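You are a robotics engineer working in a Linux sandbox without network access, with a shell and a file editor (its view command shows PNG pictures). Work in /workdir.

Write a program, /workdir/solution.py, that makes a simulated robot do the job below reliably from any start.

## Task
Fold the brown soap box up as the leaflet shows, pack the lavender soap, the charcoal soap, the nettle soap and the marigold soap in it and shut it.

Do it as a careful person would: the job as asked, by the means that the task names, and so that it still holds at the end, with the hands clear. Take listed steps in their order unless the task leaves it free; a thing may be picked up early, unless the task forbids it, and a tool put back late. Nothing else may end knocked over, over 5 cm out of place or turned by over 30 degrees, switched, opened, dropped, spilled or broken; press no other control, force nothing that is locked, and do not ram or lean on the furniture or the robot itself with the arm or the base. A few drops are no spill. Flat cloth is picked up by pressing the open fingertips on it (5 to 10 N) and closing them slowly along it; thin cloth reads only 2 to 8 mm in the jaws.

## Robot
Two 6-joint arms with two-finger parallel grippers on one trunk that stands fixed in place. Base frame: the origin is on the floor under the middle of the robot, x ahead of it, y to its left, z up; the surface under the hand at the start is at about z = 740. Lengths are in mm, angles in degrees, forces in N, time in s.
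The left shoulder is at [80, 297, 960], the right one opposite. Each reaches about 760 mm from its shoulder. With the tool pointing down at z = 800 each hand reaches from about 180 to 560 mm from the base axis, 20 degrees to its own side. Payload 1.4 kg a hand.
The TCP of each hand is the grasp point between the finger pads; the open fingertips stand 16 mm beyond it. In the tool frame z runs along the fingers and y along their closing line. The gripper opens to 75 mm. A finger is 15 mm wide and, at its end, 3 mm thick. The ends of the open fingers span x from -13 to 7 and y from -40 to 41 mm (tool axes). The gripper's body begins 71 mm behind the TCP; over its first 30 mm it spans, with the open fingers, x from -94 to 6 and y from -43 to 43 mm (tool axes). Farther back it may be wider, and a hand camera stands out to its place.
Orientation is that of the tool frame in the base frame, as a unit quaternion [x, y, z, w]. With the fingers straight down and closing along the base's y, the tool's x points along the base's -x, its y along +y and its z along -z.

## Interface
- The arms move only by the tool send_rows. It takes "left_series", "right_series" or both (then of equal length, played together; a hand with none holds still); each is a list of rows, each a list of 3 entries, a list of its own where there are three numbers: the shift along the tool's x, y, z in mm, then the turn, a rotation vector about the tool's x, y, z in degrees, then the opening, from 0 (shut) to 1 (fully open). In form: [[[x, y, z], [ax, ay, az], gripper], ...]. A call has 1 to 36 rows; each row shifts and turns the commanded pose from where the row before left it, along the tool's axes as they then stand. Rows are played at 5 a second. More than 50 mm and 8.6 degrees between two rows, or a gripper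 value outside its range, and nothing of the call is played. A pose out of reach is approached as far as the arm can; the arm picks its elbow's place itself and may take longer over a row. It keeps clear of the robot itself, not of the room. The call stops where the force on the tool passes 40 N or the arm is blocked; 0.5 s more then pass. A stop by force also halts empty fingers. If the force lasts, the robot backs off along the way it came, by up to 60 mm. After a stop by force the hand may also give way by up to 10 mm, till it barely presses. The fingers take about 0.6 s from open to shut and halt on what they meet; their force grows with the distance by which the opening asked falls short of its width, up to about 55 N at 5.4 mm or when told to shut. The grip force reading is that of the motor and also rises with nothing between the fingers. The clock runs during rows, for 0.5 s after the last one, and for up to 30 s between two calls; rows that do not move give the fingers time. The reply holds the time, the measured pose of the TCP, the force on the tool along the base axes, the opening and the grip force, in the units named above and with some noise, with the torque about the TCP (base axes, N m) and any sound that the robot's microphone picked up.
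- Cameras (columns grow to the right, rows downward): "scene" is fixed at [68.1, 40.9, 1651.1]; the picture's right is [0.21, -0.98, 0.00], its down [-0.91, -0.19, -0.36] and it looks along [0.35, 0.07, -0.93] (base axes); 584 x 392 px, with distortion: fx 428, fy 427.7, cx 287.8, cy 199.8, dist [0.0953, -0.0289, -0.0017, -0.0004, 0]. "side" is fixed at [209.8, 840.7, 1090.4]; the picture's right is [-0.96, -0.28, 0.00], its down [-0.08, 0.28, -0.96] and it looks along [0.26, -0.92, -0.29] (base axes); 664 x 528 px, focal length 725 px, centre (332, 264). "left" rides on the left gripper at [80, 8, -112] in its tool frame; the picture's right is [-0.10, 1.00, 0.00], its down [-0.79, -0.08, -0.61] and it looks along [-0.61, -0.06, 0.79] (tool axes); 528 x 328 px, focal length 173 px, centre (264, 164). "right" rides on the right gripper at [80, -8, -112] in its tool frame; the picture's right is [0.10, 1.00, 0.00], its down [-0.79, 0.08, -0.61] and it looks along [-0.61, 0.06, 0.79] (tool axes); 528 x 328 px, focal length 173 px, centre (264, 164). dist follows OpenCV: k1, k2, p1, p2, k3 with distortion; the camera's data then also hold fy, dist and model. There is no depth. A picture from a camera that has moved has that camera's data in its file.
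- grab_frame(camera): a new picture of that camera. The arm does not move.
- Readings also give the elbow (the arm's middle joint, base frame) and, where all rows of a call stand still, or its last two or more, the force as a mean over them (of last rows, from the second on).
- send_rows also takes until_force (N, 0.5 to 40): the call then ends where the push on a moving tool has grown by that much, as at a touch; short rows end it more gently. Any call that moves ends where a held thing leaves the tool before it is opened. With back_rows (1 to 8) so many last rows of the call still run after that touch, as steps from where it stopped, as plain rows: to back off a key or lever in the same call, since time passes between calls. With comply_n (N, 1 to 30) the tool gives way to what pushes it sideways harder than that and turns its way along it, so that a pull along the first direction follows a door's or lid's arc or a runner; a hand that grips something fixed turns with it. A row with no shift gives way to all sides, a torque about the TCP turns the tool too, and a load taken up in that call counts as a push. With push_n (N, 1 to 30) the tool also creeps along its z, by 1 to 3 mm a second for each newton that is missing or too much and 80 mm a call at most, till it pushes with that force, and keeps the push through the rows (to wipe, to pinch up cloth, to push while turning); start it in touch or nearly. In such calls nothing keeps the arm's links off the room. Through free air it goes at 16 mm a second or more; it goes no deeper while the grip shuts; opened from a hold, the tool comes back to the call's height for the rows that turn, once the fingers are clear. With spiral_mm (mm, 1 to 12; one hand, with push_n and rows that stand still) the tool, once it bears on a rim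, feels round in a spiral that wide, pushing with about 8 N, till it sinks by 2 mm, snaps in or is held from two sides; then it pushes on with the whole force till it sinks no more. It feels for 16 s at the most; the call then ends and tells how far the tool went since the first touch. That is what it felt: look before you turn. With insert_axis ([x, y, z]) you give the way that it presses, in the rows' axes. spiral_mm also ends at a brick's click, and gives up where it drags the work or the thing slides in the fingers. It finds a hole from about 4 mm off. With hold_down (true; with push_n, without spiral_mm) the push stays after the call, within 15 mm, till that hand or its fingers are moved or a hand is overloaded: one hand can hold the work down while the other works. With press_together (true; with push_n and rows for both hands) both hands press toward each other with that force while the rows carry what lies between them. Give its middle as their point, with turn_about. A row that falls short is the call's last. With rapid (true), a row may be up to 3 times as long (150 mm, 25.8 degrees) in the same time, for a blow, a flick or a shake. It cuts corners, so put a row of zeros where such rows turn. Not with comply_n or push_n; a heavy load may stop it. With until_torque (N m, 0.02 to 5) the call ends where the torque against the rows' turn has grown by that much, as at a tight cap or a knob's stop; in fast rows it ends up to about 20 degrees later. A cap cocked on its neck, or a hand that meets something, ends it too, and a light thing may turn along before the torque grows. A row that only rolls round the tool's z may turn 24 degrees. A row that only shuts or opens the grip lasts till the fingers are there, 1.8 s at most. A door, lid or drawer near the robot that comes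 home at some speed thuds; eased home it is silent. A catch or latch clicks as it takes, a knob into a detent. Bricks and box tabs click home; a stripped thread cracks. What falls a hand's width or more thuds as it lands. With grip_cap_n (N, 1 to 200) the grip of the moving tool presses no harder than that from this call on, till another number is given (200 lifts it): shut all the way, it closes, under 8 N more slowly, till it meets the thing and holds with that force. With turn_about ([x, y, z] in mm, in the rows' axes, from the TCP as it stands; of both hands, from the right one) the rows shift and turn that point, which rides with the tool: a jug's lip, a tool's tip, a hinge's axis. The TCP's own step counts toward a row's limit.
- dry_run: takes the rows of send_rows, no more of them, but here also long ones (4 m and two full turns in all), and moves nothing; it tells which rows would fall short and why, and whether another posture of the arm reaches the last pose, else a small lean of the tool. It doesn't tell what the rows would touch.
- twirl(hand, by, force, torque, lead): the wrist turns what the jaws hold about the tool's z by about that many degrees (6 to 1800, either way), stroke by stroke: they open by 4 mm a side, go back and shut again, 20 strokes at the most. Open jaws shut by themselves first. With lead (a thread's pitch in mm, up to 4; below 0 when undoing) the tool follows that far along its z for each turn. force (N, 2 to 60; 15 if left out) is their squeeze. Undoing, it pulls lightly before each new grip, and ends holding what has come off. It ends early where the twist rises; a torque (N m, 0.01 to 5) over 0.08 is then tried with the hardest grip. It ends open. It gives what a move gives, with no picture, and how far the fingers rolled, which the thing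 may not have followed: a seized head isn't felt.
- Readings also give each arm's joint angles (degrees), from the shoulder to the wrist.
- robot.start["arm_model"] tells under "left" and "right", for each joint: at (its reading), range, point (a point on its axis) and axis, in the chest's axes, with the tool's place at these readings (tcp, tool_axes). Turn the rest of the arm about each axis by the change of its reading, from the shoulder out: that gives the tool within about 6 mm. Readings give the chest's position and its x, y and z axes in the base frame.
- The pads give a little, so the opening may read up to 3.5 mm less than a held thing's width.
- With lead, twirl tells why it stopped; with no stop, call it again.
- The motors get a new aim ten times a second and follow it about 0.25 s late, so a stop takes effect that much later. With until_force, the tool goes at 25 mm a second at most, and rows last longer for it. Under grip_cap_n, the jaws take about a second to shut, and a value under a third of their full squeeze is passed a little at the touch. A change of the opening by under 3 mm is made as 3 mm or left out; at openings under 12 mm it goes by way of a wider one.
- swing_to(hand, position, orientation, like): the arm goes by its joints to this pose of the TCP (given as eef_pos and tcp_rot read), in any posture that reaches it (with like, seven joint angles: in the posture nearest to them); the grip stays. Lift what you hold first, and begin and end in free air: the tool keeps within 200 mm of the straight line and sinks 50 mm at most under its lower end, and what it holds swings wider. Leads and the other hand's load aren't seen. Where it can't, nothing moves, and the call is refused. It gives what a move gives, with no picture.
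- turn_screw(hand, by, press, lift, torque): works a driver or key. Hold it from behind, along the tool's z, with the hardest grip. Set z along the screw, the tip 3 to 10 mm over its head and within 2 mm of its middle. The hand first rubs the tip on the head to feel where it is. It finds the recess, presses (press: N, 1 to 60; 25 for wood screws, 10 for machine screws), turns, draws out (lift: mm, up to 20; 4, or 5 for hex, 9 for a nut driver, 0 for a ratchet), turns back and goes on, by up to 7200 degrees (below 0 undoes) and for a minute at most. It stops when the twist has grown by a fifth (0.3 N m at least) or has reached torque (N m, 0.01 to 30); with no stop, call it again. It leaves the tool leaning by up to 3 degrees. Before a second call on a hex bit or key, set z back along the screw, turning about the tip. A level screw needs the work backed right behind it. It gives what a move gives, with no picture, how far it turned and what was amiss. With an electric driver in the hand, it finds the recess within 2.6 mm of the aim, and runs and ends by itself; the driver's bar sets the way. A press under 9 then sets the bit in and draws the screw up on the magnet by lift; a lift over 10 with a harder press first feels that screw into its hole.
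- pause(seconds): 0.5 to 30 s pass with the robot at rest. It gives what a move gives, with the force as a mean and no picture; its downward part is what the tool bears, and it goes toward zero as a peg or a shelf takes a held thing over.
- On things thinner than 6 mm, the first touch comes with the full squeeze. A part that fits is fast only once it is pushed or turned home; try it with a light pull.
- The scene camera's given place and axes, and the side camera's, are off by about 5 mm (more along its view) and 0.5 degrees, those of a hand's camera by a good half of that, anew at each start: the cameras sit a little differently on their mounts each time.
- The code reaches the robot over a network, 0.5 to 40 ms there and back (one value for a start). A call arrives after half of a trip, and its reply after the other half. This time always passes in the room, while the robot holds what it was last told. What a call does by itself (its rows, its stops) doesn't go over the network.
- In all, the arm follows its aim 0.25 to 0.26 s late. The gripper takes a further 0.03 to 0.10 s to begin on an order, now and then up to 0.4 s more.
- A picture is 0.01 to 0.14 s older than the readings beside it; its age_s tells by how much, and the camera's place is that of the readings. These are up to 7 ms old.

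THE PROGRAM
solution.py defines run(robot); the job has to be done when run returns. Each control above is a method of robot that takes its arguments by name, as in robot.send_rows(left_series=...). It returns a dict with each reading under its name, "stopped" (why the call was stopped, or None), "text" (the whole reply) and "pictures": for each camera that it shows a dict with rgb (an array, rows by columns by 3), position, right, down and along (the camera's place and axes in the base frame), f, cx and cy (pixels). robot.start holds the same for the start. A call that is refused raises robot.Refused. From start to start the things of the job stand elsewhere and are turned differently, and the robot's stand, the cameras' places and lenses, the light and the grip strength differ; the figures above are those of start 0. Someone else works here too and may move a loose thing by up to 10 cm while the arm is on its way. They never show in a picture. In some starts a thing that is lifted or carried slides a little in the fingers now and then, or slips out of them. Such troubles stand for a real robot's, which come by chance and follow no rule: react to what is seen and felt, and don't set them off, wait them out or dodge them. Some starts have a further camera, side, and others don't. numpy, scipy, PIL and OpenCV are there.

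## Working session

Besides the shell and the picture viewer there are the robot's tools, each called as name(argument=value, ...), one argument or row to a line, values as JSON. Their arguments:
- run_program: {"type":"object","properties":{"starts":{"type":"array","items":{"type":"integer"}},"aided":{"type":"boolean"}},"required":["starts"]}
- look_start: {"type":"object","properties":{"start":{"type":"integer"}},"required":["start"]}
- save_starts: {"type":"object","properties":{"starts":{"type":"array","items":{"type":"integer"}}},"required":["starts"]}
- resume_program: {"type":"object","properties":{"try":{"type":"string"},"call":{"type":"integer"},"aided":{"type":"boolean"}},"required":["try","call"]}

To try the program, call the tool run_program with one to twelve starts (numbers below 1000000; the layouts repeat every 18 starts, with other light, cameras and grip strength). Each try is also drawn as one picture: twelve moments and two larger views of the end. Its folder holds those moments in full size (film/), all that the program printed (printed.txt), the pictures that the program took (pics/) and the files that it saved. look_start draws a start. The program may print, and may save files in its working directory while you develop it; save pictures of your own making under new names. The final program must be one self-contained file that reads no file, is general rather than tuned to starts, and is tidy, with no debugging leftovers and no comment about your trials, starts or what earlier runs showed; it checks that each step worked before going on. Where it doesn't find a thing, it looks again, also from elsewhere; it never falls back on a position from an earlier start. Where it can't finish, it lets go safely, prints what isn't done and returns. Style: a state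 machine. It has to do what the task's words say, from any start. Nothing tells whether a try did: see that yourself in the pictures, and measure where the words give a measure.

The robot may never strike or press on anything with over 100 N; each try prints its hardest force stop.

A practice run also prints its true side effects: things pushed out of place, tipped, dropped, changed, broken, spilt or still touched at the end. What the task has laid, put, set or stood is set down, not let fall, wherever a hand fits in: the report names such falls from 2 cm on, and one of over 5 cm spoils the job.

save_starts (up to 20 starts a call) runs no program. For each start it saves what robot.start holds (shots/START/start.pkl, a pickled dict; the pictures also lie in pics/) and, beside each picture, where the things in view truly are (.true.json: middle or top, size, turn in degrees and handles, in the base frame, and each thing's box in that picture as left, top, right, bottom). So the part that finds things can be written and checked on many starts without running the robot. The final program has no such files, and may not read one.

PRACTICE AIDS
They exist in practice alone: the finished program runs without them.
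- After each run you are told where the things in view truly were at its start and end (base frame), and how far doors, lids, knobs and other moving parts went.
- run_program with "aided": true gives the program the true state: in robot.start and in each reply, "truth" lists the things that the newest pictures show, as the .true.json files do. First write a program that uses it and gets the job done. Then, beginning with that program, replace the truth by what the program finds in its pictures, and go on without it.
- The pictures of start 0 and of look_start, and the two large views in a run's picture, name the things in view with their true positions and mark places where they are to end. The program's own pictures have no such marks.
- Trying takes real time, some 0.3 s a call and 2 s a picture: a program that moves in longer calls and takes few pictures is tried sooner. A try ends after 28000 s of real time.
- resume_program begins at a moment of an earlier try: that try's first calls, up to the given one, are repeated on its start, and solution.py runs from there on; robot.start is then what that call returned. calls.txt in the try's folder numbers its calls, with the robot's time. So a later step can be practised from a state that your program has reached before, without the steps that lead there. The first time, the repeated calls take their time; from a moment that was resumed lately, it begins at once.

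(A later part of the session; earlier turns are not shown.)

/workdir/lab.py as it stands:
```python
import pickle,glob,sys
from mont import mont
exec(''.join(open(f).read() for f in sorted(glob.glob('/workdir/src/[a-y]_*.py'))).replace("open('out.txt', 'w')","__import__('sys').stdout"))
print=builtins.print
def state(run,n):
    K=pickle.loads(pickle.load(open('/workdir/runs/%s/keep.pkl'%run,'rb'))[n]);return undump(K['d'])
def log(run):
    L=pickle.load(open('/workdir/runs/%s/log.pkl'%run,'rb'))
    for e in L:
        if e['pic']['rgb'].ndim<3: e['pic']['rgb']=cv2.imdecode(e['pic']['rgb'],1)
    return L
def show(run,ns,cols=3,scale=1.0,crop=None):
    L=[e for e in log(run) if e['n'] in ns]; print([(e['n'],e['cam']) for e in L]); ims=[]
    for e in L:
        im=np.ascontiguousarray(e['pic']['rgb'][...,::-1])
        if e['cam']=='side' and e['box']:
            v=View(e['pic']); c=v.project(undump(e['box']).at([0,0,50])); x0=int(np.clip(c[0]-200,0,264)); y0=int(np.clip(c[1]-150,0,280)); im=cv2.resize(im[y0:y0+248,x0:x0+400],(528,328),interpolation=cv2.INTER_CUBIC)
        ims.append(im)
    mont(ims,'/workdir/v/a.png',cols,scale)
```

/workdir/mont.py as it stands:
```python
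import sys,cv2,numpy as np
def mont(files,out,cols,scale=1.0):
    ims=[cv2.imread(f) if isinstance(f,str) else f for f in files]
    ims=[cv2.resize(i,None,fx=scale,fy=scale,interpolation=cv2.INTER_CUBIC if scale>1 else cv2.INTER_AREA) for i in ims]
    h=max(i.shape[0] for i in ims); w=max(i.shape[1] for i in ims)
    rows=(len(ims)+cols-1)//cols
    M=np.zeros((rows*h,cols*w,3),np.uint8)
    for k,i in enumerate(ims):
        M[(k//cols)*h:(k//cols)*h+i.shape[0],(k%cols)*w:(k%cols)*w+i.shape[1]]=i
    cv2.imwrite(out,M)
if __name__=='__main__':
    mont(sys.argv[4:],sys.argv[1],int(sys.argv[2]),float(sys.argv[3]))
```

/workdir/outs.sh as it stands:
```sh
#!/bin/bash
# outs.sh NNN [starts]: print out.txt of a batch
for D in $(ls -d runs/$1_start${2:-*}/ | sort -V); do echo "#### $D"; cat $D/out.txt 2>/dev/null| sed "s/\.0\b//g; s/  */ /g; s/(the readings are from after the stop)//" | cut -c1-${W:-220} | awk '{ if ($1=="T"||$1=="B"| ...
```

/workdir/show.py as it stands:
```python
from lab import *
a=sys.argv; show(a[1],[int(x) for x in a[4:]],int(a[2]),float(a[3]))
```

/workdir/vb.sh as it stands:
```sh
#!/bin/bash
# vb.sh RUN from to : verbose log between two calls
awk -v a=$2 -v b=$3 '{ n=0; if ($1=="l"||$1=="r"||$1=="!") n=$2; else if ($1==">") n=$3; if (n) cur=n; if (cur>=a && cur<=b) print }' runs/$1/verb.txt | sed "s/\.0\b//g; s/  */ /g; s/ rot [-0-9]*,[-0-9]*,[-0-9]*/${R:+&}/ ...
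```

View /workdir/v/a.png

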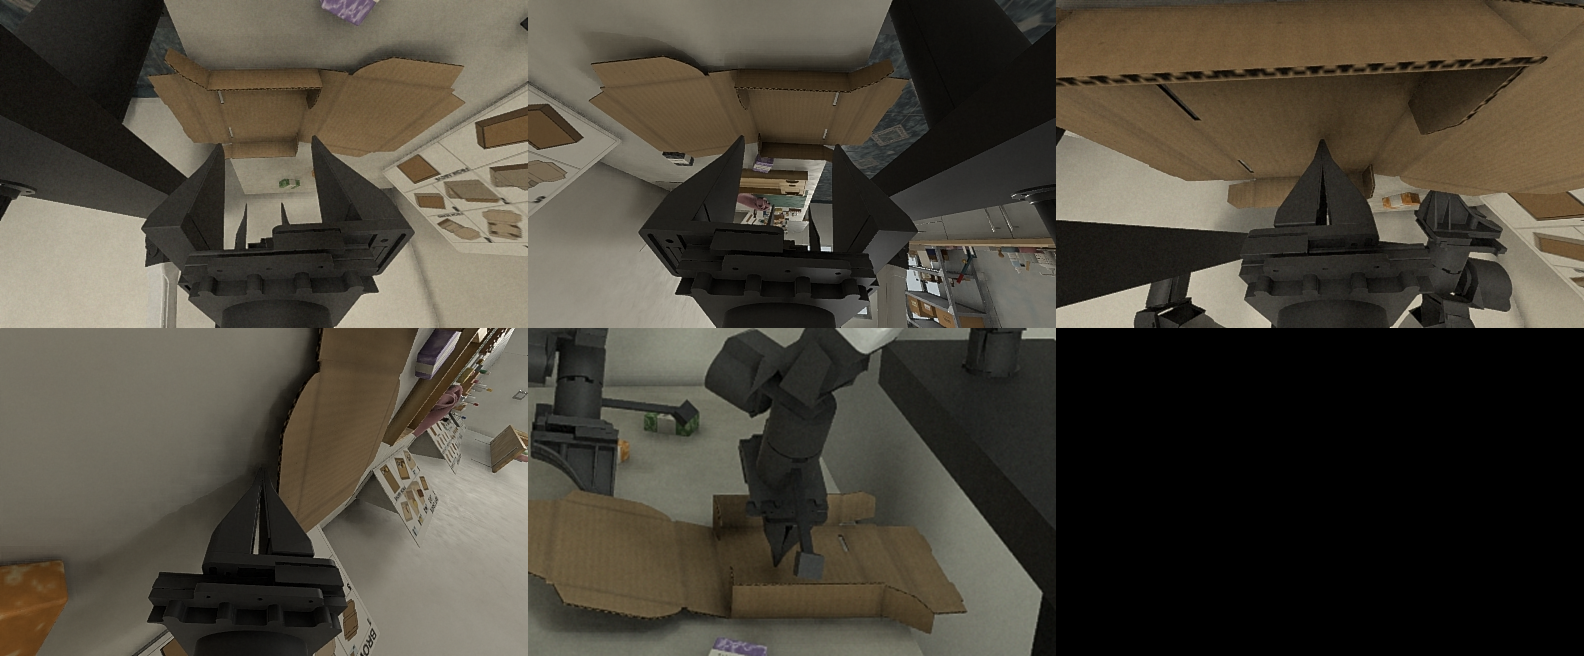

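```bash
cd /workdir; R=1 ./vb.sh 087_start38 560 619; grep -n -A12 -i "side effects\|truly" runs/087_start38/printed.txt | head -30; python3 - <<EOF
from lab import *
L=log('087_start38'); print([(e['n'],e['cam']) for e in L if 575<e['n']<625])
for n in (583,586,589,612):
  for e in L:
    if e['n']==n: print(n,{k:(v['centre'],v.get('yaw'),v.get('tilt')) for k,v in e['T'].items() if 'soap' in k or 'crate' in k})
EOF
```

```text
 > shift_box 560 362
 l 561 0,91,85 tip -1,90,84 rot 0,0,0 F -9,4,0 w40 
 l 562 0,91,30 tip -2,90,32 rot 0,0,0 F 0,0,1 w40 
 l 563 0,91,30 tip -1,92,28 rot 0,0,0 F -3,0,1 w40 
 l 564 0,91,30 tip 3,90,30 rot 0,0,0 F 7,-4,-2 w40 
 l 565 0,91,30 tip -4,94,25 rot 0,1,0 F 5,-2,-1 w40 
 l 567 0,91,30 tip -1,95,27 rot 0,0,0 F 4,-1,-1 w2 
 l 568 0,91,30 tip -3,91,29 rot 0,0,0 F 1,0,0 w2 
 l 569 0,91,30 tip -2,92,29 rot 0,0,0 F -1,1,-1 w2 
 l 570 0,91,30 tip 0,91,30 rot 0,0,0 F 0,-1,-1 w2 
 l 572 0,126,130 tip -2,128,126 rot 0,0,0 F 1,-1,-2 w26 
 T 367,-2,1 
 > carry_soap 586 lavender 
 left (376,198,0) ->(403,43) (0, 180, 0)
 l 587 10,198,86 tip 8,199,87 rot 0,0,0 F -8,2,0 w74.8 
 l 590 6,199,39 tip 5,200,41 rot 0,0,1 F 0,1,2 w68.6 
 l 591 6,199,39 tip 4,201,37 rot 0,0,0 F -2,2,1 w68.6 
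 l 592 6,199,39 tip 7,200,38 rot 0,0,0 F -1,1,-1 w68.6 
 l 593 6,199,23 tip 6,199,26 rot 0,0,0 F 1,1,1 w68.6 
 l 594 6,199,11 tip 6,199,11 rot 0,0,0 F -4,1,2 w68.6 
 l 596 6,199,65 tip 9,197,56 rot -1,-1,0 F 7,-1,-7 w51.5 
 l 597 36,43,68 tip 25,51,62 rot 1,2,1 F -1,2,-1 w51.3 
 l 598 36,43,68 tip 30,47,62 rot 1,2,0 F -9,9,-2 w51.3 
 l 599 36,43,68 tip 34,43,65 rot 0,1,0 F 7,-7,-3 w51.3 
 l 600 36,43,68 tip 34,43,64 rot 0,1,0 F 0,2,-4 w51.5 
 l 601 36,43,44 tip 36,43,56 rot 0,0,0 F 2,-3,3 w51.3 
 l 602 36,43,28 tip 35,42,52 rot 0,-1,0 F 3,-5,10 w51.5 
 l 603 36,43,14 0,0,-2 tip 36,40,46 rot 0,-1,0 F -2,1,19 w51.3 
 l 604 36,43,68 tip 24,46,55 rot 0,3,0 F -1,0,-5 w51.3 
 l 605 6,199,65 tip 7,194,56 rot -2,0,0 F 5,-4,-5 w51.3 
 l 606 6,199,65 tip 7,199,64 rot 0,-1,0 F -1,0,-5 w51.3 
 l 607 6,199,65 tip 5,199,65 rot 0,0,0 F 0,0,-6 w51.3 
 l 608 6,199,41 tip 9,199,45 rot 0,-1,0 F -2,0,-4 w51.3 
 l 609 6,199,25 tip 4,199,24 rot 0,0,0 F -7,1,-2 w51.3 
 l 610 6,199,11 0,0,-2 tip 4,202,12 rot 1,0,0 F 1,-1,0 w51 
 l 612 6,234,110 tip 4,237,106 rot 0,0,0 F 2,-1,-1 w60.1 
 l 613 -73,331,175 tip -73,333,174 rot 0,0,0 F 4,-1,0 w75 
 T 367,-28,-5 B=19 
 > shift_box 619 362
[(576, 'right'), (578, 'scene'), (579, 'scene'), (580, 'left'), (581, 'scene'), (583, 'right'), (584, 'scene'), (589, 'left'), (616, 'left'), (617, 'right'), (619, 'scene')]
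583 {'lavender soap': ([377.0, 196.0, 752.0], -1.0, 0), 'charcoal soap': ([455.0, 193.0, 752.0], 174.0, 0), 'nettle soap': ([332.0, -307.0, 752.0], 0.0, 0), 'marigold soap': ([507.0, -338.0, 752.0], -117.0, 0), 'gift crate': ([362.0, 320.0, 756.0], -90.0, 0)}
589 {'lavender soap': ([377.0, 196.0, 752.0], -1.0, 0), 'charcoal soap': ([455.0, 193.0, 752.0], 174.0, 0), 'nettle soap': ([332.0, -307.0, 752.0], 0.0, 0), 'marigold soap': ([507.0, -338.0, 752.0], -117.0, 0), 'gift crate': ([362.0, 320.0, 756.0], -90.0, 0)}
```

```bash
cd /workdir; R=1 ./vb.sh 087_start38 641 676 | head -24; R=1 ./vb.sh 087_start28 485 512| head -18; python3 - <<EOF
from lab import *
L={e['n']:e for e in log('087_start38')}
print(L[589]['T']['lavender soap'], L[589]['T']['gift crate'])
print([(n,e['cam']) for n,e in L.items() if n>600])
EOF
python3 show.py 087_start38 3 1.0 584 589 619; ls runs/087_start38/film
```

```text
 > carry_soap 641 charcoal 
 left (490,137,-18) ->(398,42) (0, 180, 6)
 l 642 128,136,86 tip 126,139,89 rot 0,0,0 F -1,2,0 w75 
 l 645 125,139,39 tip 123,141,43 rot 0,0,1 F 1,-1,0 w69.1 
 l 646 125,139,39 tip 123,140,36 rot 0,0,0 F -5,2,0 w69.1 
 l 647 125,139,39 tip 127,139,40 rot 0,0,0 F 5,-2,0 w69.1 
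 l 648 125,139,39 tip 124,140,38 rot 0,0,0 F -4,2,0 w69.1 
 l 649 125,139,23 tip 126,140,25 rot 0,0,0 F 2,-1,2 w69.1 
 l 650 125,139,11 tip 124,138,13 rot 0,0,0 F 9,-4,1 w69.1 
 l 652 125,139,65 tip 120,142,60 rot 0,1,0 F 2,-2,-3 w45.1 
 l 653 36,43,68 tip 36,44,67 rot 0,0,0 F 2,-2,-1 w45.1 
 l 654 36,43,68 tip 36,45,67 rot 0,0,0 F -3,2,0 w45.1 
 l 655 36,43,68 tip 37,43,67 rot 0,0,0 F 7,-6,-3 w45.1 
 l 656 36,43,68 tip 35,43,66 rot 0,0,0 F -1,3,-1 w45.1 
 l 657 36,43,44 tip 36,41,48 rot 0,0,0 F -1,0,1 w45.1 
 l 658 36,43,28 tip 35,44,27 rot 0,0,0 F -2,2,0 w45.1 
 l 659 36,43,14 0,0,-2 tip 33,46,13 rot 0,1,0 F 2,-1,2 w45.1 
 l 661 36,78,110 tip 34,77,108 rot 0,0,0 F -3,1,-2 w54.1 
 l 662 -68,332,175 tip -70,330,175 rot 0,0,0 F 4,-1,2 w75 
 T 364,-7,-2 ERR 0,4,0 
 > carry_soap 676 lavender 
 left (374,195,-2) ->(341,41) (0, 180, 0)
 > carry_soap 485 charcoal 
 left (418,207,-22) ->(399,43) (0, 180, 0)
 l 486 55,207,86 tip 51,207,89 rot 0,0,0 F -8,4,0 w74.5 
 l 489 51,210,39 tip 51,208,44 rot 0,0,0 F 2,0,2 w68.7 
 l 490 51,210,39 tip 49,210,38 rot 0,0,0 F -9,3,0 w68.7 
 l 491 51,210,39 tip 52,210,37 rot 0,0,0 F -6,2,0 w68.7 
 l 492 51,210,39 tip 53,210,38 rot 0,0,0 F -1,0,0 w68.7 
 l 493 51,210,23 tip 53,209,27 rot 0,0,0 F -7,0,3 w68.7 
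 l 494 51,210,11 tip 52,210,11 rot 0,0,0 F 2,-2,2 w68.7 
 l 496 51,210,65 tip 51,209,61 rot 0,0,0 F 8,-1,-3 w45.2 
 l 497 36,43,68 tip 33,43,69 rot 0,0,0 F -5,5,-4 w45.2 
 l 498 36,43,68 tip 36,42,68 rot 0,0,0 F -3,2,-1 w45.2 
 l 499 36,43,44 tip 36,43,44 rot 0,1,0 F -8,6,0 w45.2 
 l 500 36,43,28 tip 38,43,28 rot 0,0,0 F -1,0,1 w45.2 
 l 501 36,43,14 0,0,-2 tip 35,44,12 rot 0,0,0 F 0,0,3 w45.2 
 l 503 36,78,110 tip 35,73,109 rot 0,0,0 F 4,-5,0 w54.2 
 l 504 -72,330,175 tip -71,328,178 rot 1,0,0 F 6,1,2 w75.1 
 T 362,-0,-0 LBE=86 
{'name': 'lavender soap', 'centre': [377.0, 196.0, 752.0], 'size': [68.0, 46.0, 24.0], 'yaw': -1.0, 'tilt': 0, 'foot_top_z': [740.0, 764.0]} {'name': 'gift crate', 'centre': [362.0, 320.0, 756.0], 'size': [200.0, 290.0, 32.0], 'yaw': -90.0, 'tilt': 0, 'foot_top_z': [740.0, 772.0]}
[(616, 'left'), (617, 'right'), (619, 'scene'), (630, 'left'), (631, 'right'), (633, 'scene'), (634, 'scene'), (635, 'left'), (636, 'scene'), (638, 'right'), (639, 'scene'), (644, 'left'), (665, 'left'), (666, 'right'), (668, 'scene'), (669, 'scene'), (670, 'left'), (671, 'scene'), (673, 'right'), (674, 'scene'), (679, 'left'), (705, 'left'), (706, 'right'), (708, 'scene'), (720, 'left'), (721, 'right'), (723, 'scene'), (724, 'scene'), (725, 'left'), (726, 'scene'), (728, 'right'), (729, 'scene'), (734, 'left'), (755, 'left'), (756, 'right'), (758, 'scene'), (759, 'scene'), (760, 'left'), (761, 'scene'), (763, 'right'), (764, 'scene'), (769, 'left'), (797, 'left'), (798, 'right'), (800, 'scene'), (810, 'left'), (811, 'right'), (813, 'scene'), (814, 'scene'), (815, 'left'), (816, 'scene'), (818, 'right'), (819, 'scene'), (824, 'left'), (852, 'left'), (853, 'right'), (855, 'scene'), (858, 'left'), (859, 'right'), (861, 'scene'), (876, 'left'), (877, 'right'), (879, 'scene')]
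[(584, 'scene'), (589, 'left'), (619, 'scene')]
00_0s.png
01_162s.png
02_331s.png
03_593s.png
04_762s.png
05_942s.png
06_967s.png
07_1071s.png
08_1107s.png
09_1173s.png
10_1220s.png
11_1254s.png
```

View /workdir/v/a.png

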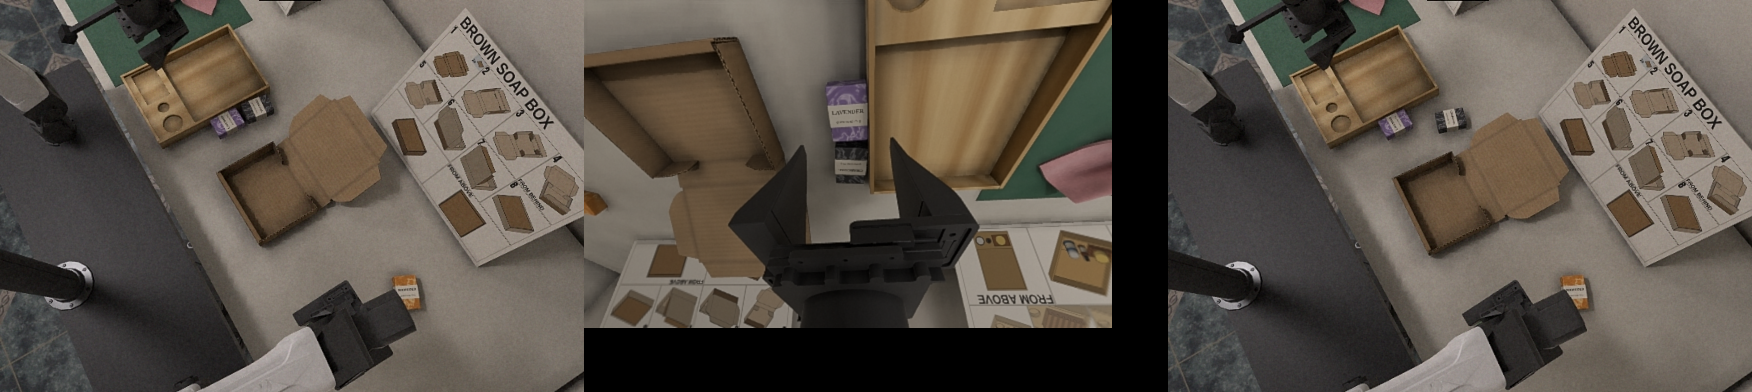

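```bash
cd /workdir; ./outs.sh 087 38 | head -30 | cut -c1-160; python3 - <<EOF
from lab import *
last=None
for e in log('087_start38'):
    s={k[:4]:(v['centre'][:2],v.get('yaw')) for k,v in e['T'].items() if 'soap' in k or 'crate' in k}
    if s!=last: print(e['n'],{k:v for k,v in s.items() if not last or last.get(k)!=v})
    last=s
    if e['n']>600: break
EOF
cat src/d_soap.py
```

```text
#### runs/087_start38/

survey 315,-108,19 edge 155 room [148. 603.] stations [320. 395. 362.]
off [-2.7 0.6 -0.4]
 > draw_soap 49 lavender
 > draw_soap 63 lavender
 > draw_soap 79 lavender
 > draw_soap 93 charcoal
 > draw_soap 107 charcoal
 > draw_soap 123 charcoal
 > draw_soap 137 charcoal T 315,-108,19 
 > turn_blank 156 T 321,-23,4 
 > raise_side 172 left T 321,-22,4 LS=6 
 > raise_side 203 left T 321,-21,4 LS=86 LFE=-37 LBE=-37 
 > raise_side 236 right T 321,-21,4 RS=84 RFE=-34 RBE=-34 
 > fold_ear 276 left 1 T 320,-21,4 LBE=95 
 > fold_ear 300 right 1 T 320,-21,4 RBE=94 
 > tip_tray 322 T 321,-21,4 B=7 
 > raise_back 342
 ! 345 ['stopped in row 7 (right hand): the force on the tool passed its limit at 40 N ; ']
 l 345 10,0,3 0,0,-22 tip 14,-5,10 rot -2,0,0 F 0,0,0 w0 
 r 345 186,-100,0 0,2,-2 tip 189,-124,6 rot 0,0,0 F 6,-1,0 w0 
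## TROUBLE 348 easing_back stopped in row 7 (right hand): the force on the tool passed T 321,-21,5 
 > raise_back 363
 ! 367 ['the left forearm leant on something, up to 5 N'] T 320,-21,5 B=35 RW=7 
 > shift_box 375 395 T 393,1,-0 
 > fold_ear 389 left -1 T 392,6,-2 LFE=84 ERR FL-14
 > fold_ear 406 right -1 T 391,3,-1 RFE=84 ERR FL-14
 > pry_front 422 T 397,3,-4 
 > pry_front 438 T 402,3,-7 
2 {'lave': ([290.0, 72.0], -9.0), 'char': ([511.0, 98.0], 145.0), 'nett': ([332.0, -307.0], 0.0), 'mari': ([507.0, -338.0], -117.0), 'gift': ([358.0, 300.0], -90.0)}
56 {'lave': ([333.0, 132.0], -9.0)}
72 {'lave': ([383.0, 187.0], 2.0), 'gift': ([359.0, 309.0], -88.0)}
86 {'lave': ([391.0, 195.0], 2.0), 'gift': ([371.0, 320.0], -90.0)}
100 {'char': ([470.0, 164.0], 146.0)}
116 {'lave': ([382.0, 197.0], -1.0), 'char': ([456.0, 182.0], 147.0), 'gift': ([370.0, 320.0], -90.0)}
130 {'lave': ([380.0, 195.0], 1.0), 'char': ([455.0, 176.0], 153.0), 'gift': ([362.0, 320.0], -90.0)}
144 {'lave': ([377.0, 196.0], -1.0), 'char': ([455.0, 193.0], 174.0)}
616 {'lave': ([375.0, 193.0], -2.0), 'char': ([491.0, 137.0], 162.0)}


# ---------------------------------------------------------------- the soaps

SOAP, BAND = vec(68, 46, 24), 27.0
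SOAP_NAMES = ("lavender", "charcoal", "nettle", "marigold")


class Soap:
    """A bar of soap lying flat; floor is the height of its underside over the table."""

    def __init__(self, name, x, y, heading, floor=0.0):
        self.name, self.x, self.y, self.heading, self.floor = name, x, y, heading, floor

    def at(self, points):
        return np.asarray(points, float) @ yaw(self.heading).T + [self.x, self.y, TABLE + self.floor]

    def outline(self, margin=0.0):
        return self.at(np.array([(1, 1, 0), (1, -1, 0), (-1, -1, 0), (-1, 1, 0)]) * (SOAP / 2 + margin))


def soap_colour(view, name):
    """From 0 to 1, how much each pixel looks like that soap, or like the paper band round it."""
    warm, green, grey = view.warm, view.green, view.grey
    tests = {"lavender": (-(green + 0.03) / 0.13, (0.12 - warm) / 0.15),
             "charcoal": ((0.72 - grey) / 0.25, (0.14 - warm) / 0.12, (0.12 - abs(green)) / 0.05),
             "nettle": ((green - 0.04) / 0.12, (0.45 - warm) / 0.15, (warm + 0.2) / 0.1),
             "marigold": ((warm - 0.35) / 0.35, (grey - 0.25) / 0.2, (green + 0.03) / 0.06),
             "band": ((grey - 0.5) / 0.3, (0.3 - abs(warm)) / 0.15, (0.12 - abs(green)) / 0.06)}
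    return np.clip(np.min(tests[name], 0), 0, 1).astype(np.float32)


def spot_soap(view, name, xs, ys):
    """The likeliest rough place for a soap: two coloured ends, a band between them, and other things around."""
    cell = xs[1] - xs[0]
    colour, band = (cv2.GaussianBlur(view.plan(soap_colour(view, key), xs, ys, TABLE + SOAP[2]), (0, 0), 3 / cell)
                    for key in (name, "band"))
    cells = np.argwhere((cv2.GaussianBlur(colour, (0, 0), 20 / cell) > 0.12) & (band > 0.3))
    ends = [(u, v) for u in (24, -24) for v in (14, -14)]
    middle = [(u, v) for u in (6, -6) for v in (14, 0, -14)]
    around = [(u * a, v * b) for u, v in ((50, 14), (25, 38), (46, 35)) for a in (1, -1) for b in (1, -1)]
    best = 0.0, None
    for heading in np.arange(-90, 90, 7.5) if len(cells) else ():
        def read(image, probes):
            return sample(image, (cells[:, None] + probes @ yaw(heading)[:2, :2].T / cell)[..., ::-1])

        score = (np.prod(read(colour, ends) + 0.02, 1) ** 0.35 * read(band, middle).mean(1)
                 * (1 - read(colour, around).mean(1)) ** 2)
        if score.max() > best[0]:
            i, j = cells[score.argmax()]
            best = score.max(), Soap(name, xs[i], ys[j], heading)
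    return best


def refine_soap(view, soap):
    """Moves a roughly placed soap onto the edges of its ends and of its band; tells how sharply they fit."""
    colour, light = soap_colour(view, soap.name), np.clip(view.grey, 0.4, 1.1) / 0.7
    half, top = SOAP / 2, SOAP[2]
    reach = max(1.5, 1.3 * view.local(soap.at((0, 0, top)))[2] / view.picture["f"])
    eye = (view.position - soap.at((0, 0, 0))) @ yaw(soap.heading)
    across, inside, outside, paper = np.linspace(-19, 19, 12), [], [], []
    for sign in (1, -1):
        end, flank = (0 if sign * eye[axis] > half[axis] else top for axis in (0, 1))
        for points, outward, on_band in (
                ([(sign * BAND / 2, v, top) for v in across], (-sign, 0, 0), False),
                ([(sign * half[0], v, end) for v in across[::2]], (sign, 0, 0), False),
                ([(u, sign * half[1], flank) for u in np.r_[-31:-16:3, 19:32:3]], (0, sign, 0), False),
                ([(u, sign * half[1], top) for u in np.linspace(-11, 11, 8)], (0, sign, 0), True)):
            inside += list(points - reach * vec(*outward))
            outside += list(points + reach * vec(*outward))
            paper += [on_band] * len(points)

    def contrast(pose):
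        soap.x, soap.y, soap.heading = pose
        near, far = view.project(soap.at([inside, outside]))
        return np.where(paper, sample(light, near) - sample(light, far), sample(colour, near) - sample(colour, far)).mean()

    pose = vec(soap.x, soap.y, soap.heading)
    moves = np.array([(a, b, 2 * c) for a in (0, -1, 1) for b in (0, -1, 1) for c in (0, -1, 1)])
    for step in (2.5, 2.5, 1.5, 1, 0.5, 0.5, 0.25):
        pose = max(pose + step * moves, key=contrast)
    return contrast(pose)


def see_soap(view, name, xs, ys, box):
    """A soap as the view shows it within that part of the table, and how surely; or None."""
    score, soap = spot_soap(view, name, xs, ys)
    if score < 0.2:
        return 0.0, None
    u, v, _ = box.local((soap.x, soap.y, 0))
    soap.floor = CARD * (abs(u) < END_U and abs(v) < SIDE_V)
    return score * refine_soap(view, soap), soap


def find_soaps(rig, views):
    """The soaps that the views show, by name."""
    xs, ys, found = np.arange(rig.edge, 790, 3.0), np.arange(-520, 520, 3.0), {}
    for name in SOAP_NAMES:
        score, soap = max((see_soap(view, name, xs, ys, rig.box) for view in views), key=lambda seen: seen[0])
        if score > 0.2:
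            found[name] = soap
    return found


def fit_soap(rig, view, soap):
    """The soap as a close view shows it near where it was, or None."""
    near = np.arange(-90, 90, 2.0)
    score, seen = see_soap(view, soap.name, soap.x + near, soap.y + near, rig.box)
    if score > 0.18:
        seen.heading = soap.heading + wrap(seen.heading - soap.heading, 180)
        return seen
```

```bash
cd /workdir; R=1 ./vb.sh 087_start49 544 616; python3 - <<EOF
from lab import *
last=None
for e in log('087_start49'):
    s={k[:4]:(v['centre'],v.get('yaw'),v.get('tilt')) for k,v in e['T'].items() if 'nettle' in k}
    if s!=last: print(e['n'],e['cam'],s)
    last=s
print([(e['n'],e['cam']) for e in log('087_start49') if 540<e['n']<600])
EOF
python3 show.py 087_start49 3 1.0 547 557 558 591
```

```text
 > carry_soap 544 nettle 
 right (631,-194,-72) ->(450,-195) (90, 90, 36)
 r 545 267,-224,86 tip 264,-233,89 rot 0,0,-1 F -1,0,1 w75 
 r 548 255,-229,39 tip 255,-232,45 rot 0,0,-1 F 9,2,-2 w75 
 r 549 255,-229,39 tip 254,-229,37 rot 0,0,0 F 6,0,-1 w75 
 r 550 255,-229,39 tip 255,-230,38 rot 0,0,0 F 8,0,-1 w75 
 r 551 255,-229,23 tip 257,-228,26 rot 0,0,0 F 0,0,1 w75 
 r 552 255,-229,11 tip 254,-229,11 rot 0,0,0 F 1,0,2 w75 
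 r 554 255,-229,65 tip 249,-230,57 rot 0,1,0 F -1,0,-3 w67.7 
 ! 555 ['stopped in row 8 (right hand): the held thing left the tool; ']
 l 555 -74,300,175 tip -74,298,174 rot -1,0,0 F 1,-1,1 w75 
 r 555 86,-224,65 tip 120,-225,63 rot 0,0,-15 F 3,0,-1 w28.2 
## TROUBLE 558 packing stopped in row 8 (right hand): the held thing left the tool;
 T 365,30,-0 
 > carry_soap 588 nettle 
 right (546,-184,-40) ->(340,-14) (0, 0, 18)
 r 589 182,-213,86 tip 184,-213,90 rot 0,0,0 F -13,-5,-1 w74.7 
 r 592 -74,-360,175 tip -72,-358,176 rot 0,0,0 F 4,0,2 w74.7 
 T 365,30,-0 
 > carry_soap 616 nettle 
 right (545,-184,-40) ->(340,-14) (0, 0, 18)
2 scene {'nett': ([628.0, -188.0, 752.0], 109.0, 0)}
556 left {'nett': ([525.0, -182.0, 763.0], 141.0, 90)}
[(541, 'scene'), (542, 'scene'), (543, 'scene'), (547, 'right'), (556, 'left'), (557, 'right'), (558, 'side'), (567, 'left'), (568, 'right'), (570, 'scene'), (571, 'scene'), (572, 'left'), (573, 'scene'), (575, 'right'), (576, 'scene'), (580, 'left'), (581, 'scene'), (585, 'right'), (586, 'scene'), (591, 'right'), (595, 'left'), (596, 'right'), (598, 'scene'), (599, 'scene')]
[(547, 'right'), (557, 'right'), (558, 'side'), (591, 'right')]
```

View /workdir/v/a.png

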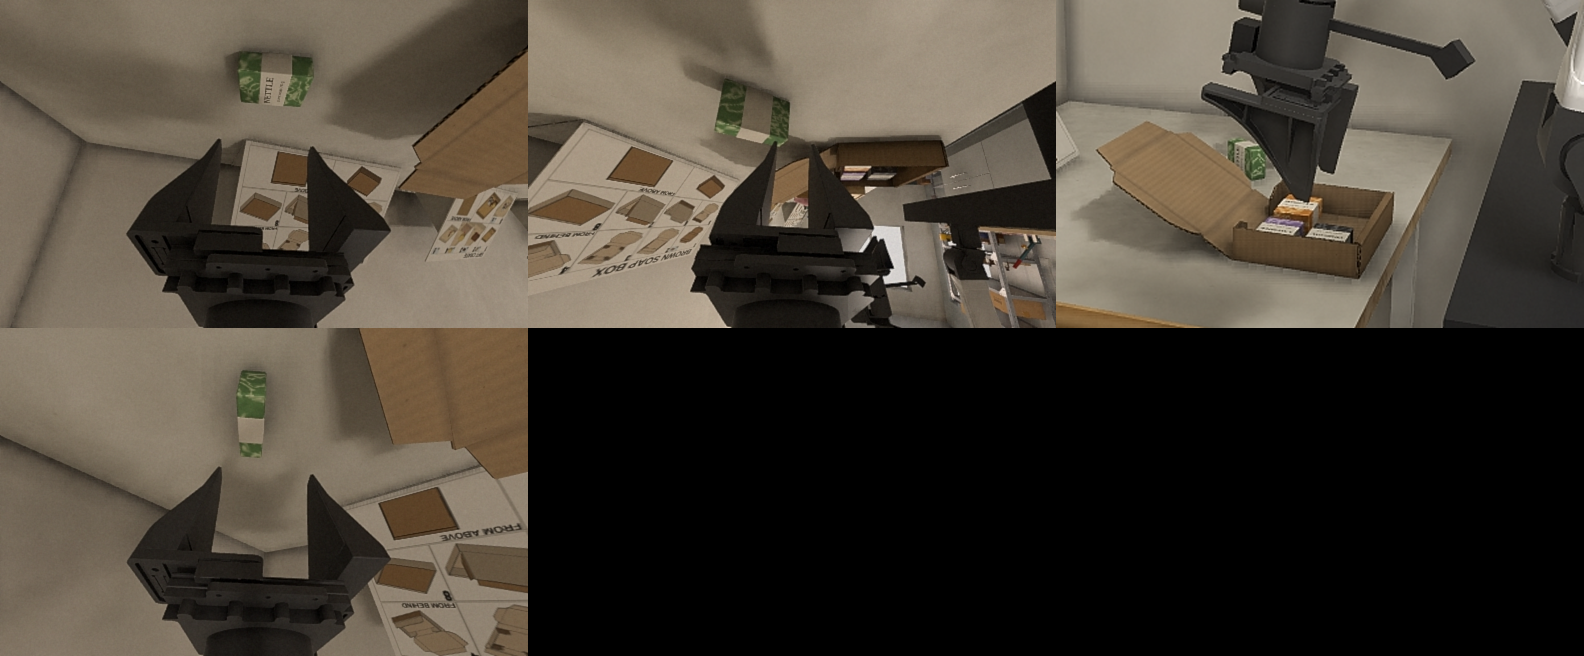

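```bash
cd /workdir
tail -12 runs/087_start49/printed.txt | cut -c1-400; R=1 ./vb.sh 087_start30 641 700;  R=1 ./vb.sh 087_start28 672 690
```

```text
 > fold_wing 641 right
 l 642 -24,48,90 tip -24,49,88 rot 0,0,0 F -2,1,0 w0 
 r 642 130,-170,133 tip 130,-172,136 rot 0,0,0 F 1,-2,2 w74.9 
 l 643 -24,48,27 0,0,-20 tip -25,49,28 rot 1,1,0 F 1,1,22 w0 
 r 644 81,-96,101 tip 82,-99,102 rot 0,0,0 F 6,0,0 w74.9 
 r 645 81,-96,101 tip 81,-96,102 rot 0,0,0 F 2,-1,0 w74.9 
 r 646 120,-93,96 tip 118,-91,97 rot 0,-1,0 F -2,0,1 w7.7 
 r 647 120,-93,96 tip 120,-92,97 rot 0,0,0 F -10,3,1 w7.7 
 r 649 114,-90,98 tip 116,-89,101 rot 0,-1,1 F 4,1,-3 w2.1 
 r 650 115,-82,97 tip 110,-95,106 rot -2,4,2 F -4,-13,2 w3.1 
 r 651 114,-89,98 tip 114,-96,97 rot 0,1,-2 F 0,-1,-3 w2.1 
 r 652 122,-89,94 tip 120,-96,94 rot 0,1,-2 F -5,-3,-1 w2.1 
 r 654 85,-116,132 tip 84,-115,133 rot 0,0,0 F 4,2,-1 w19.9 
 l 655 -24,83,130 tip -24,81,126 rot 1,1,0 F 0,-2,-4 w0 
 l 656 -74,314,175 tip -72,310,173 rot 0,0,0 F 5,-1,0 w74.9 
 r 656 -74,-346,175 tip -75,-345,174 rot 0,0,0 F 0,1,-3 w74.9 
 T 358,15,-3 B=41 FL=43 RW=59 
 > lower_lid 662
 l 663 129,144,133 tip 130,144,135 rot 0,0,0 F -9,1,-1 w0 
 r 663 132,-144,133 tip 132,-149,136 rot 0,0,0 F 1,-1,1 w0 
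 l 664 127,106,115 tip 128,105,118 rot 0,0,0 F 0,1,0 w0 
 r 664 127,-106,115 tip 126,-108,121 rot 0,-1,0 F 1,-1,2 w0 
 l 665 127,106,115 tip 127,106,115 rot 0,0,0 F 1,0,1 w0 
 r 665 127,-106,115 tip 125,-107,112 rot 0,0,0 F 0,0,1 w0 
 r 666 127,-106,115 tip 127,-106,113 rot 0,0,0 F 1,0,0 w0 
 l 667 115,96,119 0,-2,0 tip 116,97,114 rot 0,1,0 F 2,0,-3 w0 
 r 667 115,-96,119 0,2,0 tip 116,-95,117 rot 0,0,0 F -6,-3,-1 w0 
 l 668 108,91,121 0,-4,0 tip 106,90,118 rot 0,0,0 F 10,2,-2 w0 
 r 668 108,-91,121 0,4,0 tip 108,-90,121 rot 0,0,0 F 2,-2,0 w0 
 l 669 82,88,125 0,-5,0 tip 82,89,124 rot 0,0,0 F 8,3,-2 w0 
 r 669 82,-88,125 0,5,0 tip 83,-88,125 rot 0,0,0 F 4,-2,-1 w0 
 l 670 40,88,116 0,-5,0 tip 41,88,117 rot 0,0,0 F -4,4,-2 w0 
 r 670 40,-88,116 0,5,0 tip 41,-88,117 rot 0,0,0 F 3,-4,0 w0 
 l 671 5,88,93 -1,-5,0 tip 3,88,93 rot 0,0,0 F 7,4,0 w0 
 r 671 5,-88,93 -1,5,0 tip 3,-88,92 rot 0,0,0 F 6,-2,0 w0 
 l 672 -14,88,69 -1,-5,-1 tip -10,88,73 rot 0,-1,0 F 4,5,2 w0 
 r 672 -14,-88,69 -1,5,-1 tip -10,-88,73 rot 0,-1,0 F 1,-5,1 w0 
 l 673 -17,88,57 0,-5,-1 tip -15,88,58 rot 0,0,0 F 0,6,3 w0 
 r 673 -17,-88,57 0,5,-1 tip -16,-88,58 rot 0,0,0 F 1,-4,2 w0 
 l 674 -17,116,57 tip -15,113,54 rot 0,0,0 F 1,-1,0 w0 
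 r 674 -17,-116,57 tip -17,-114,59 rot 0,0,0 F 1,2,-2 w0 
 l 675 -18,151,130 tip -19,148,126 rot 0,1,0 F 0,-1,-1 w0 
 r 675 -15,-151,130 tip -16,-151,130 rot 0,0,0 F -1,1,-3 w0 
 T 356,15,-4 FL=48 
 > lower_lid 681
 l 682 117,143,137 tip 113,144,137 rot 0,0,0 F -10,1,-1 w0 
 r 682 122,-144,137 tip 121,-145,140 rot 0,0,0 F -5,-2,1 w0 
 l 683 115,106,119 tip 115,105,121 rot 0,0,0 F 0,1,1 w0 
 r 683 116,-107,118 tip 116,-108,123 rot 0,0,0 F 8,1,0 w0 
 l 684 115,106,119 tip 114,104,118 rot 0,0,0 F 1,1,2 w0 
 r 684 116,-107,118 tip 114,-108,117 rot 0,0,0 F -1,-1,2 w0 
 r 685 116,-107,118 tip 116,-107,117 rot 0,0,0 F -6,-2,0 w0 
 l 686 104,96,122 0,-2,0 tip 103,95,116 rot 0,1,0 F 6,2,1 w0 
 r 686 104,-96,122 0,2,0 tip 105,-93,120 rot 0,0,0 F -1,-4,0 w0 
 l 687 96,91,123 0,-4,0 tip 94,90,119 rot 0,1,0 F -4,4,-1 w0 
 r 687 96,-91,123 0,4,0 tip 95,-89,123 rot 0,0,1 F 7,-2,-1 w0 
 l 688 82,88,125 0,-5,0 tip 85,89,123 rot 0,0,0 F 4,3,-2 w0 
 r 688 82,-88,125 0,5,0 tip 85,-88,125 rot 0,0,0 F 3,-3,-2 w0 
 l 689 40,88,116 0,-5,0 tip 40,88,117 rot 0,0,0 F 3,4,0 w0 
 r 689 40,-88,116 0,5,0 tip 39,-88,116 rot 0,0,0 F 4,-3,-1 w0 
 l 690 5,88,93 -1,-5,0 tip 3,88,94 rot 0,0,0 F 5,3,-1 w0 
 r 690 5,-88,93 -1,5,0 tip 3,-88,93 rot 0,0,0 F 9,-2,-2 w0 
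 l 691 -14,88,69 -1,-5,-1 tip -13,88,72 rot 0,0,0 F -6,5,2 w0 
 r 691 -14,-88,69 -1,5,-1 tip -13,-88,72 rot 0,0,0 F 1,-4,2 w0 
 l 692 -17,88,57 0,-5,-1 tip -16,88,57 rot 0,0,0 F 0,4,2 w0 
 r 692 -17,-88,57 0,5,-1 tip -17,-88,58 rot 0,0,0 F 1,-5,2 w0 
 l 693 -17,116,57 tip -15,114,55 rot 0,0,0 F 2,-1,-1 w0 
 r 693 -17,-116,57 tip -16,-114,59 rot 0,0,0 F -4,1,0 w0 
 l 694 -19,151,130 tip -19,149,126 rot 0,1,0 F -1,-1,-2 w0 
 r 694 -14,-151,130 tip -17,-151,129 rot 0,0,0 F 0,1,-2 w0 
 T 353,15,-5 B=45 L=32 
 > lower_lid 700
 > lower_lid 672
 l 673 142,144,128 tip 141,142,129 rot 0,0,0 F 7,-1,1 w0 
 r 673 142,-144,128 tip 141,-147,122 rot 0,0,0 F -4,-1,-1 w0 
 l 674 138,106,110 tip 139,104,116 rot 0,-1,0 F 7,-1,0 w0 
 r 674 138,-106,110 tip 139,-108,110 rot 1,0,0 F -1,0,1 w0 
 l 675 138,106,110 tip 138,105,109 rot 0,0,0 F 6,0,-1 w0 
 r 675 138,-106,110 tip 138,-106,109 rot 0,0,0 F 1,0,0 w0 
 l 676 128,96,115 0,-2,0 tip 130,96,110 rot 0,1,0 F 5,1,0 w0 
 r 676 128,-96,115 0,2,0 tip 130,-94,110 rot 0,0,0 F -2,-2,-2 w0 
 l 677 121,91,118 0,-4,0 tip 119,88,115 rot 0,1,0 F 6,2,0 w0 
 r 677 121,-91,118 0,4,0 tip 118,-90,116 rot 0,0,0 F -7,-4,-2 w0 
 l 678 82,88,125 0,-5,0 tip 83,88,124 rot 0,0,0 F 7,2,0 w0 
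 r 678 82,-88,125 0,5,0 tip 83,-88,126 rot 0,0,0 F 9,-2,-2 w0 
 l 679 40,88,116 0,-5,0 tip 41,87,117 rot 0,-1,0 F 9,4,0 w0 
 r 679 40,-88,116 0,5,0 tip 41,-88,118 rot 0,0,0 F 4,-3,0 w0 
 l 680 5,88,93 -1,-5,0 tip 2,88,92 rot 0,1,0 F -5,5,0 w0 
 r 680 5,-88,93 -1,5,0 tip 4,-88,92 rot 0,1,0 F 2,-4,2 w0 
 l 681 -14,88,69 -1,-5,-1 tip -11,88,74 rot 0,0,0 F 2,4,4 w0 
 r 681 -14,-88,69 -1,5,-1 tip -10,-87,73 rot 0,0,0 F 1,-4,1 w0 
 l 682 -17,88,57 0,-5,-1 tip -16,88,58 rot 0,-1,0 F 1,4,2 w0 
 r 682 -17,-88,57 0,5,-1 tip -15,-87,58 rot 1,-1,0 F 1,-3,2 w0 
 l 683 -17,116,57 tip -14,113,55 rot 1,0,0 F 1,-2,2 w0 
 r 683 -17,-116,57 tip -16,-116,53 rot 0,0,0 F 3,1,-1 w0 
 l 684 -16,151,130 tip -16,149,128 rot 1,0,0 F -1,-2,-3 w0 
 r 684 -17,-151,130 tip -19,-151,124 rot 0,0,0 F 0,1,-3 w0 
 T 366,2,-0 B=91 L=66 LW=87 RW=87 
 > tuck_flap 690
```

```bash
cd /workdir; ls runs/087_start30/film; grep -n "" runs/087_start30/calls.txt | sed -n '662p;673p;681p;692p;700p;711p' | cut -c1-150; python3 show.py 087_start30 3 1.0 659 660 662 678 679 681
```

```text
00_0s.png
01_76s.png
02_148s.png
03_317s.png
04_443s.png
05_570s.png
06_690s.png
07_770s.png
08_834s.png
09_950s.png
10_1061s.png
11_1156s.png
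662:662 993.7 s grab_frame
673:673 1015.7 s send_rows
681:681 1025.4 s grab_frame
692:692 1051.7 s send_rows
700:700 1061.4 s grab_frame
711:711 1085.2 s send_rows
[(659, 'left'), (660, 'right'), (662, 'scene'), (678, 'left'), (679, 'right'), (681, 'scene')]
```

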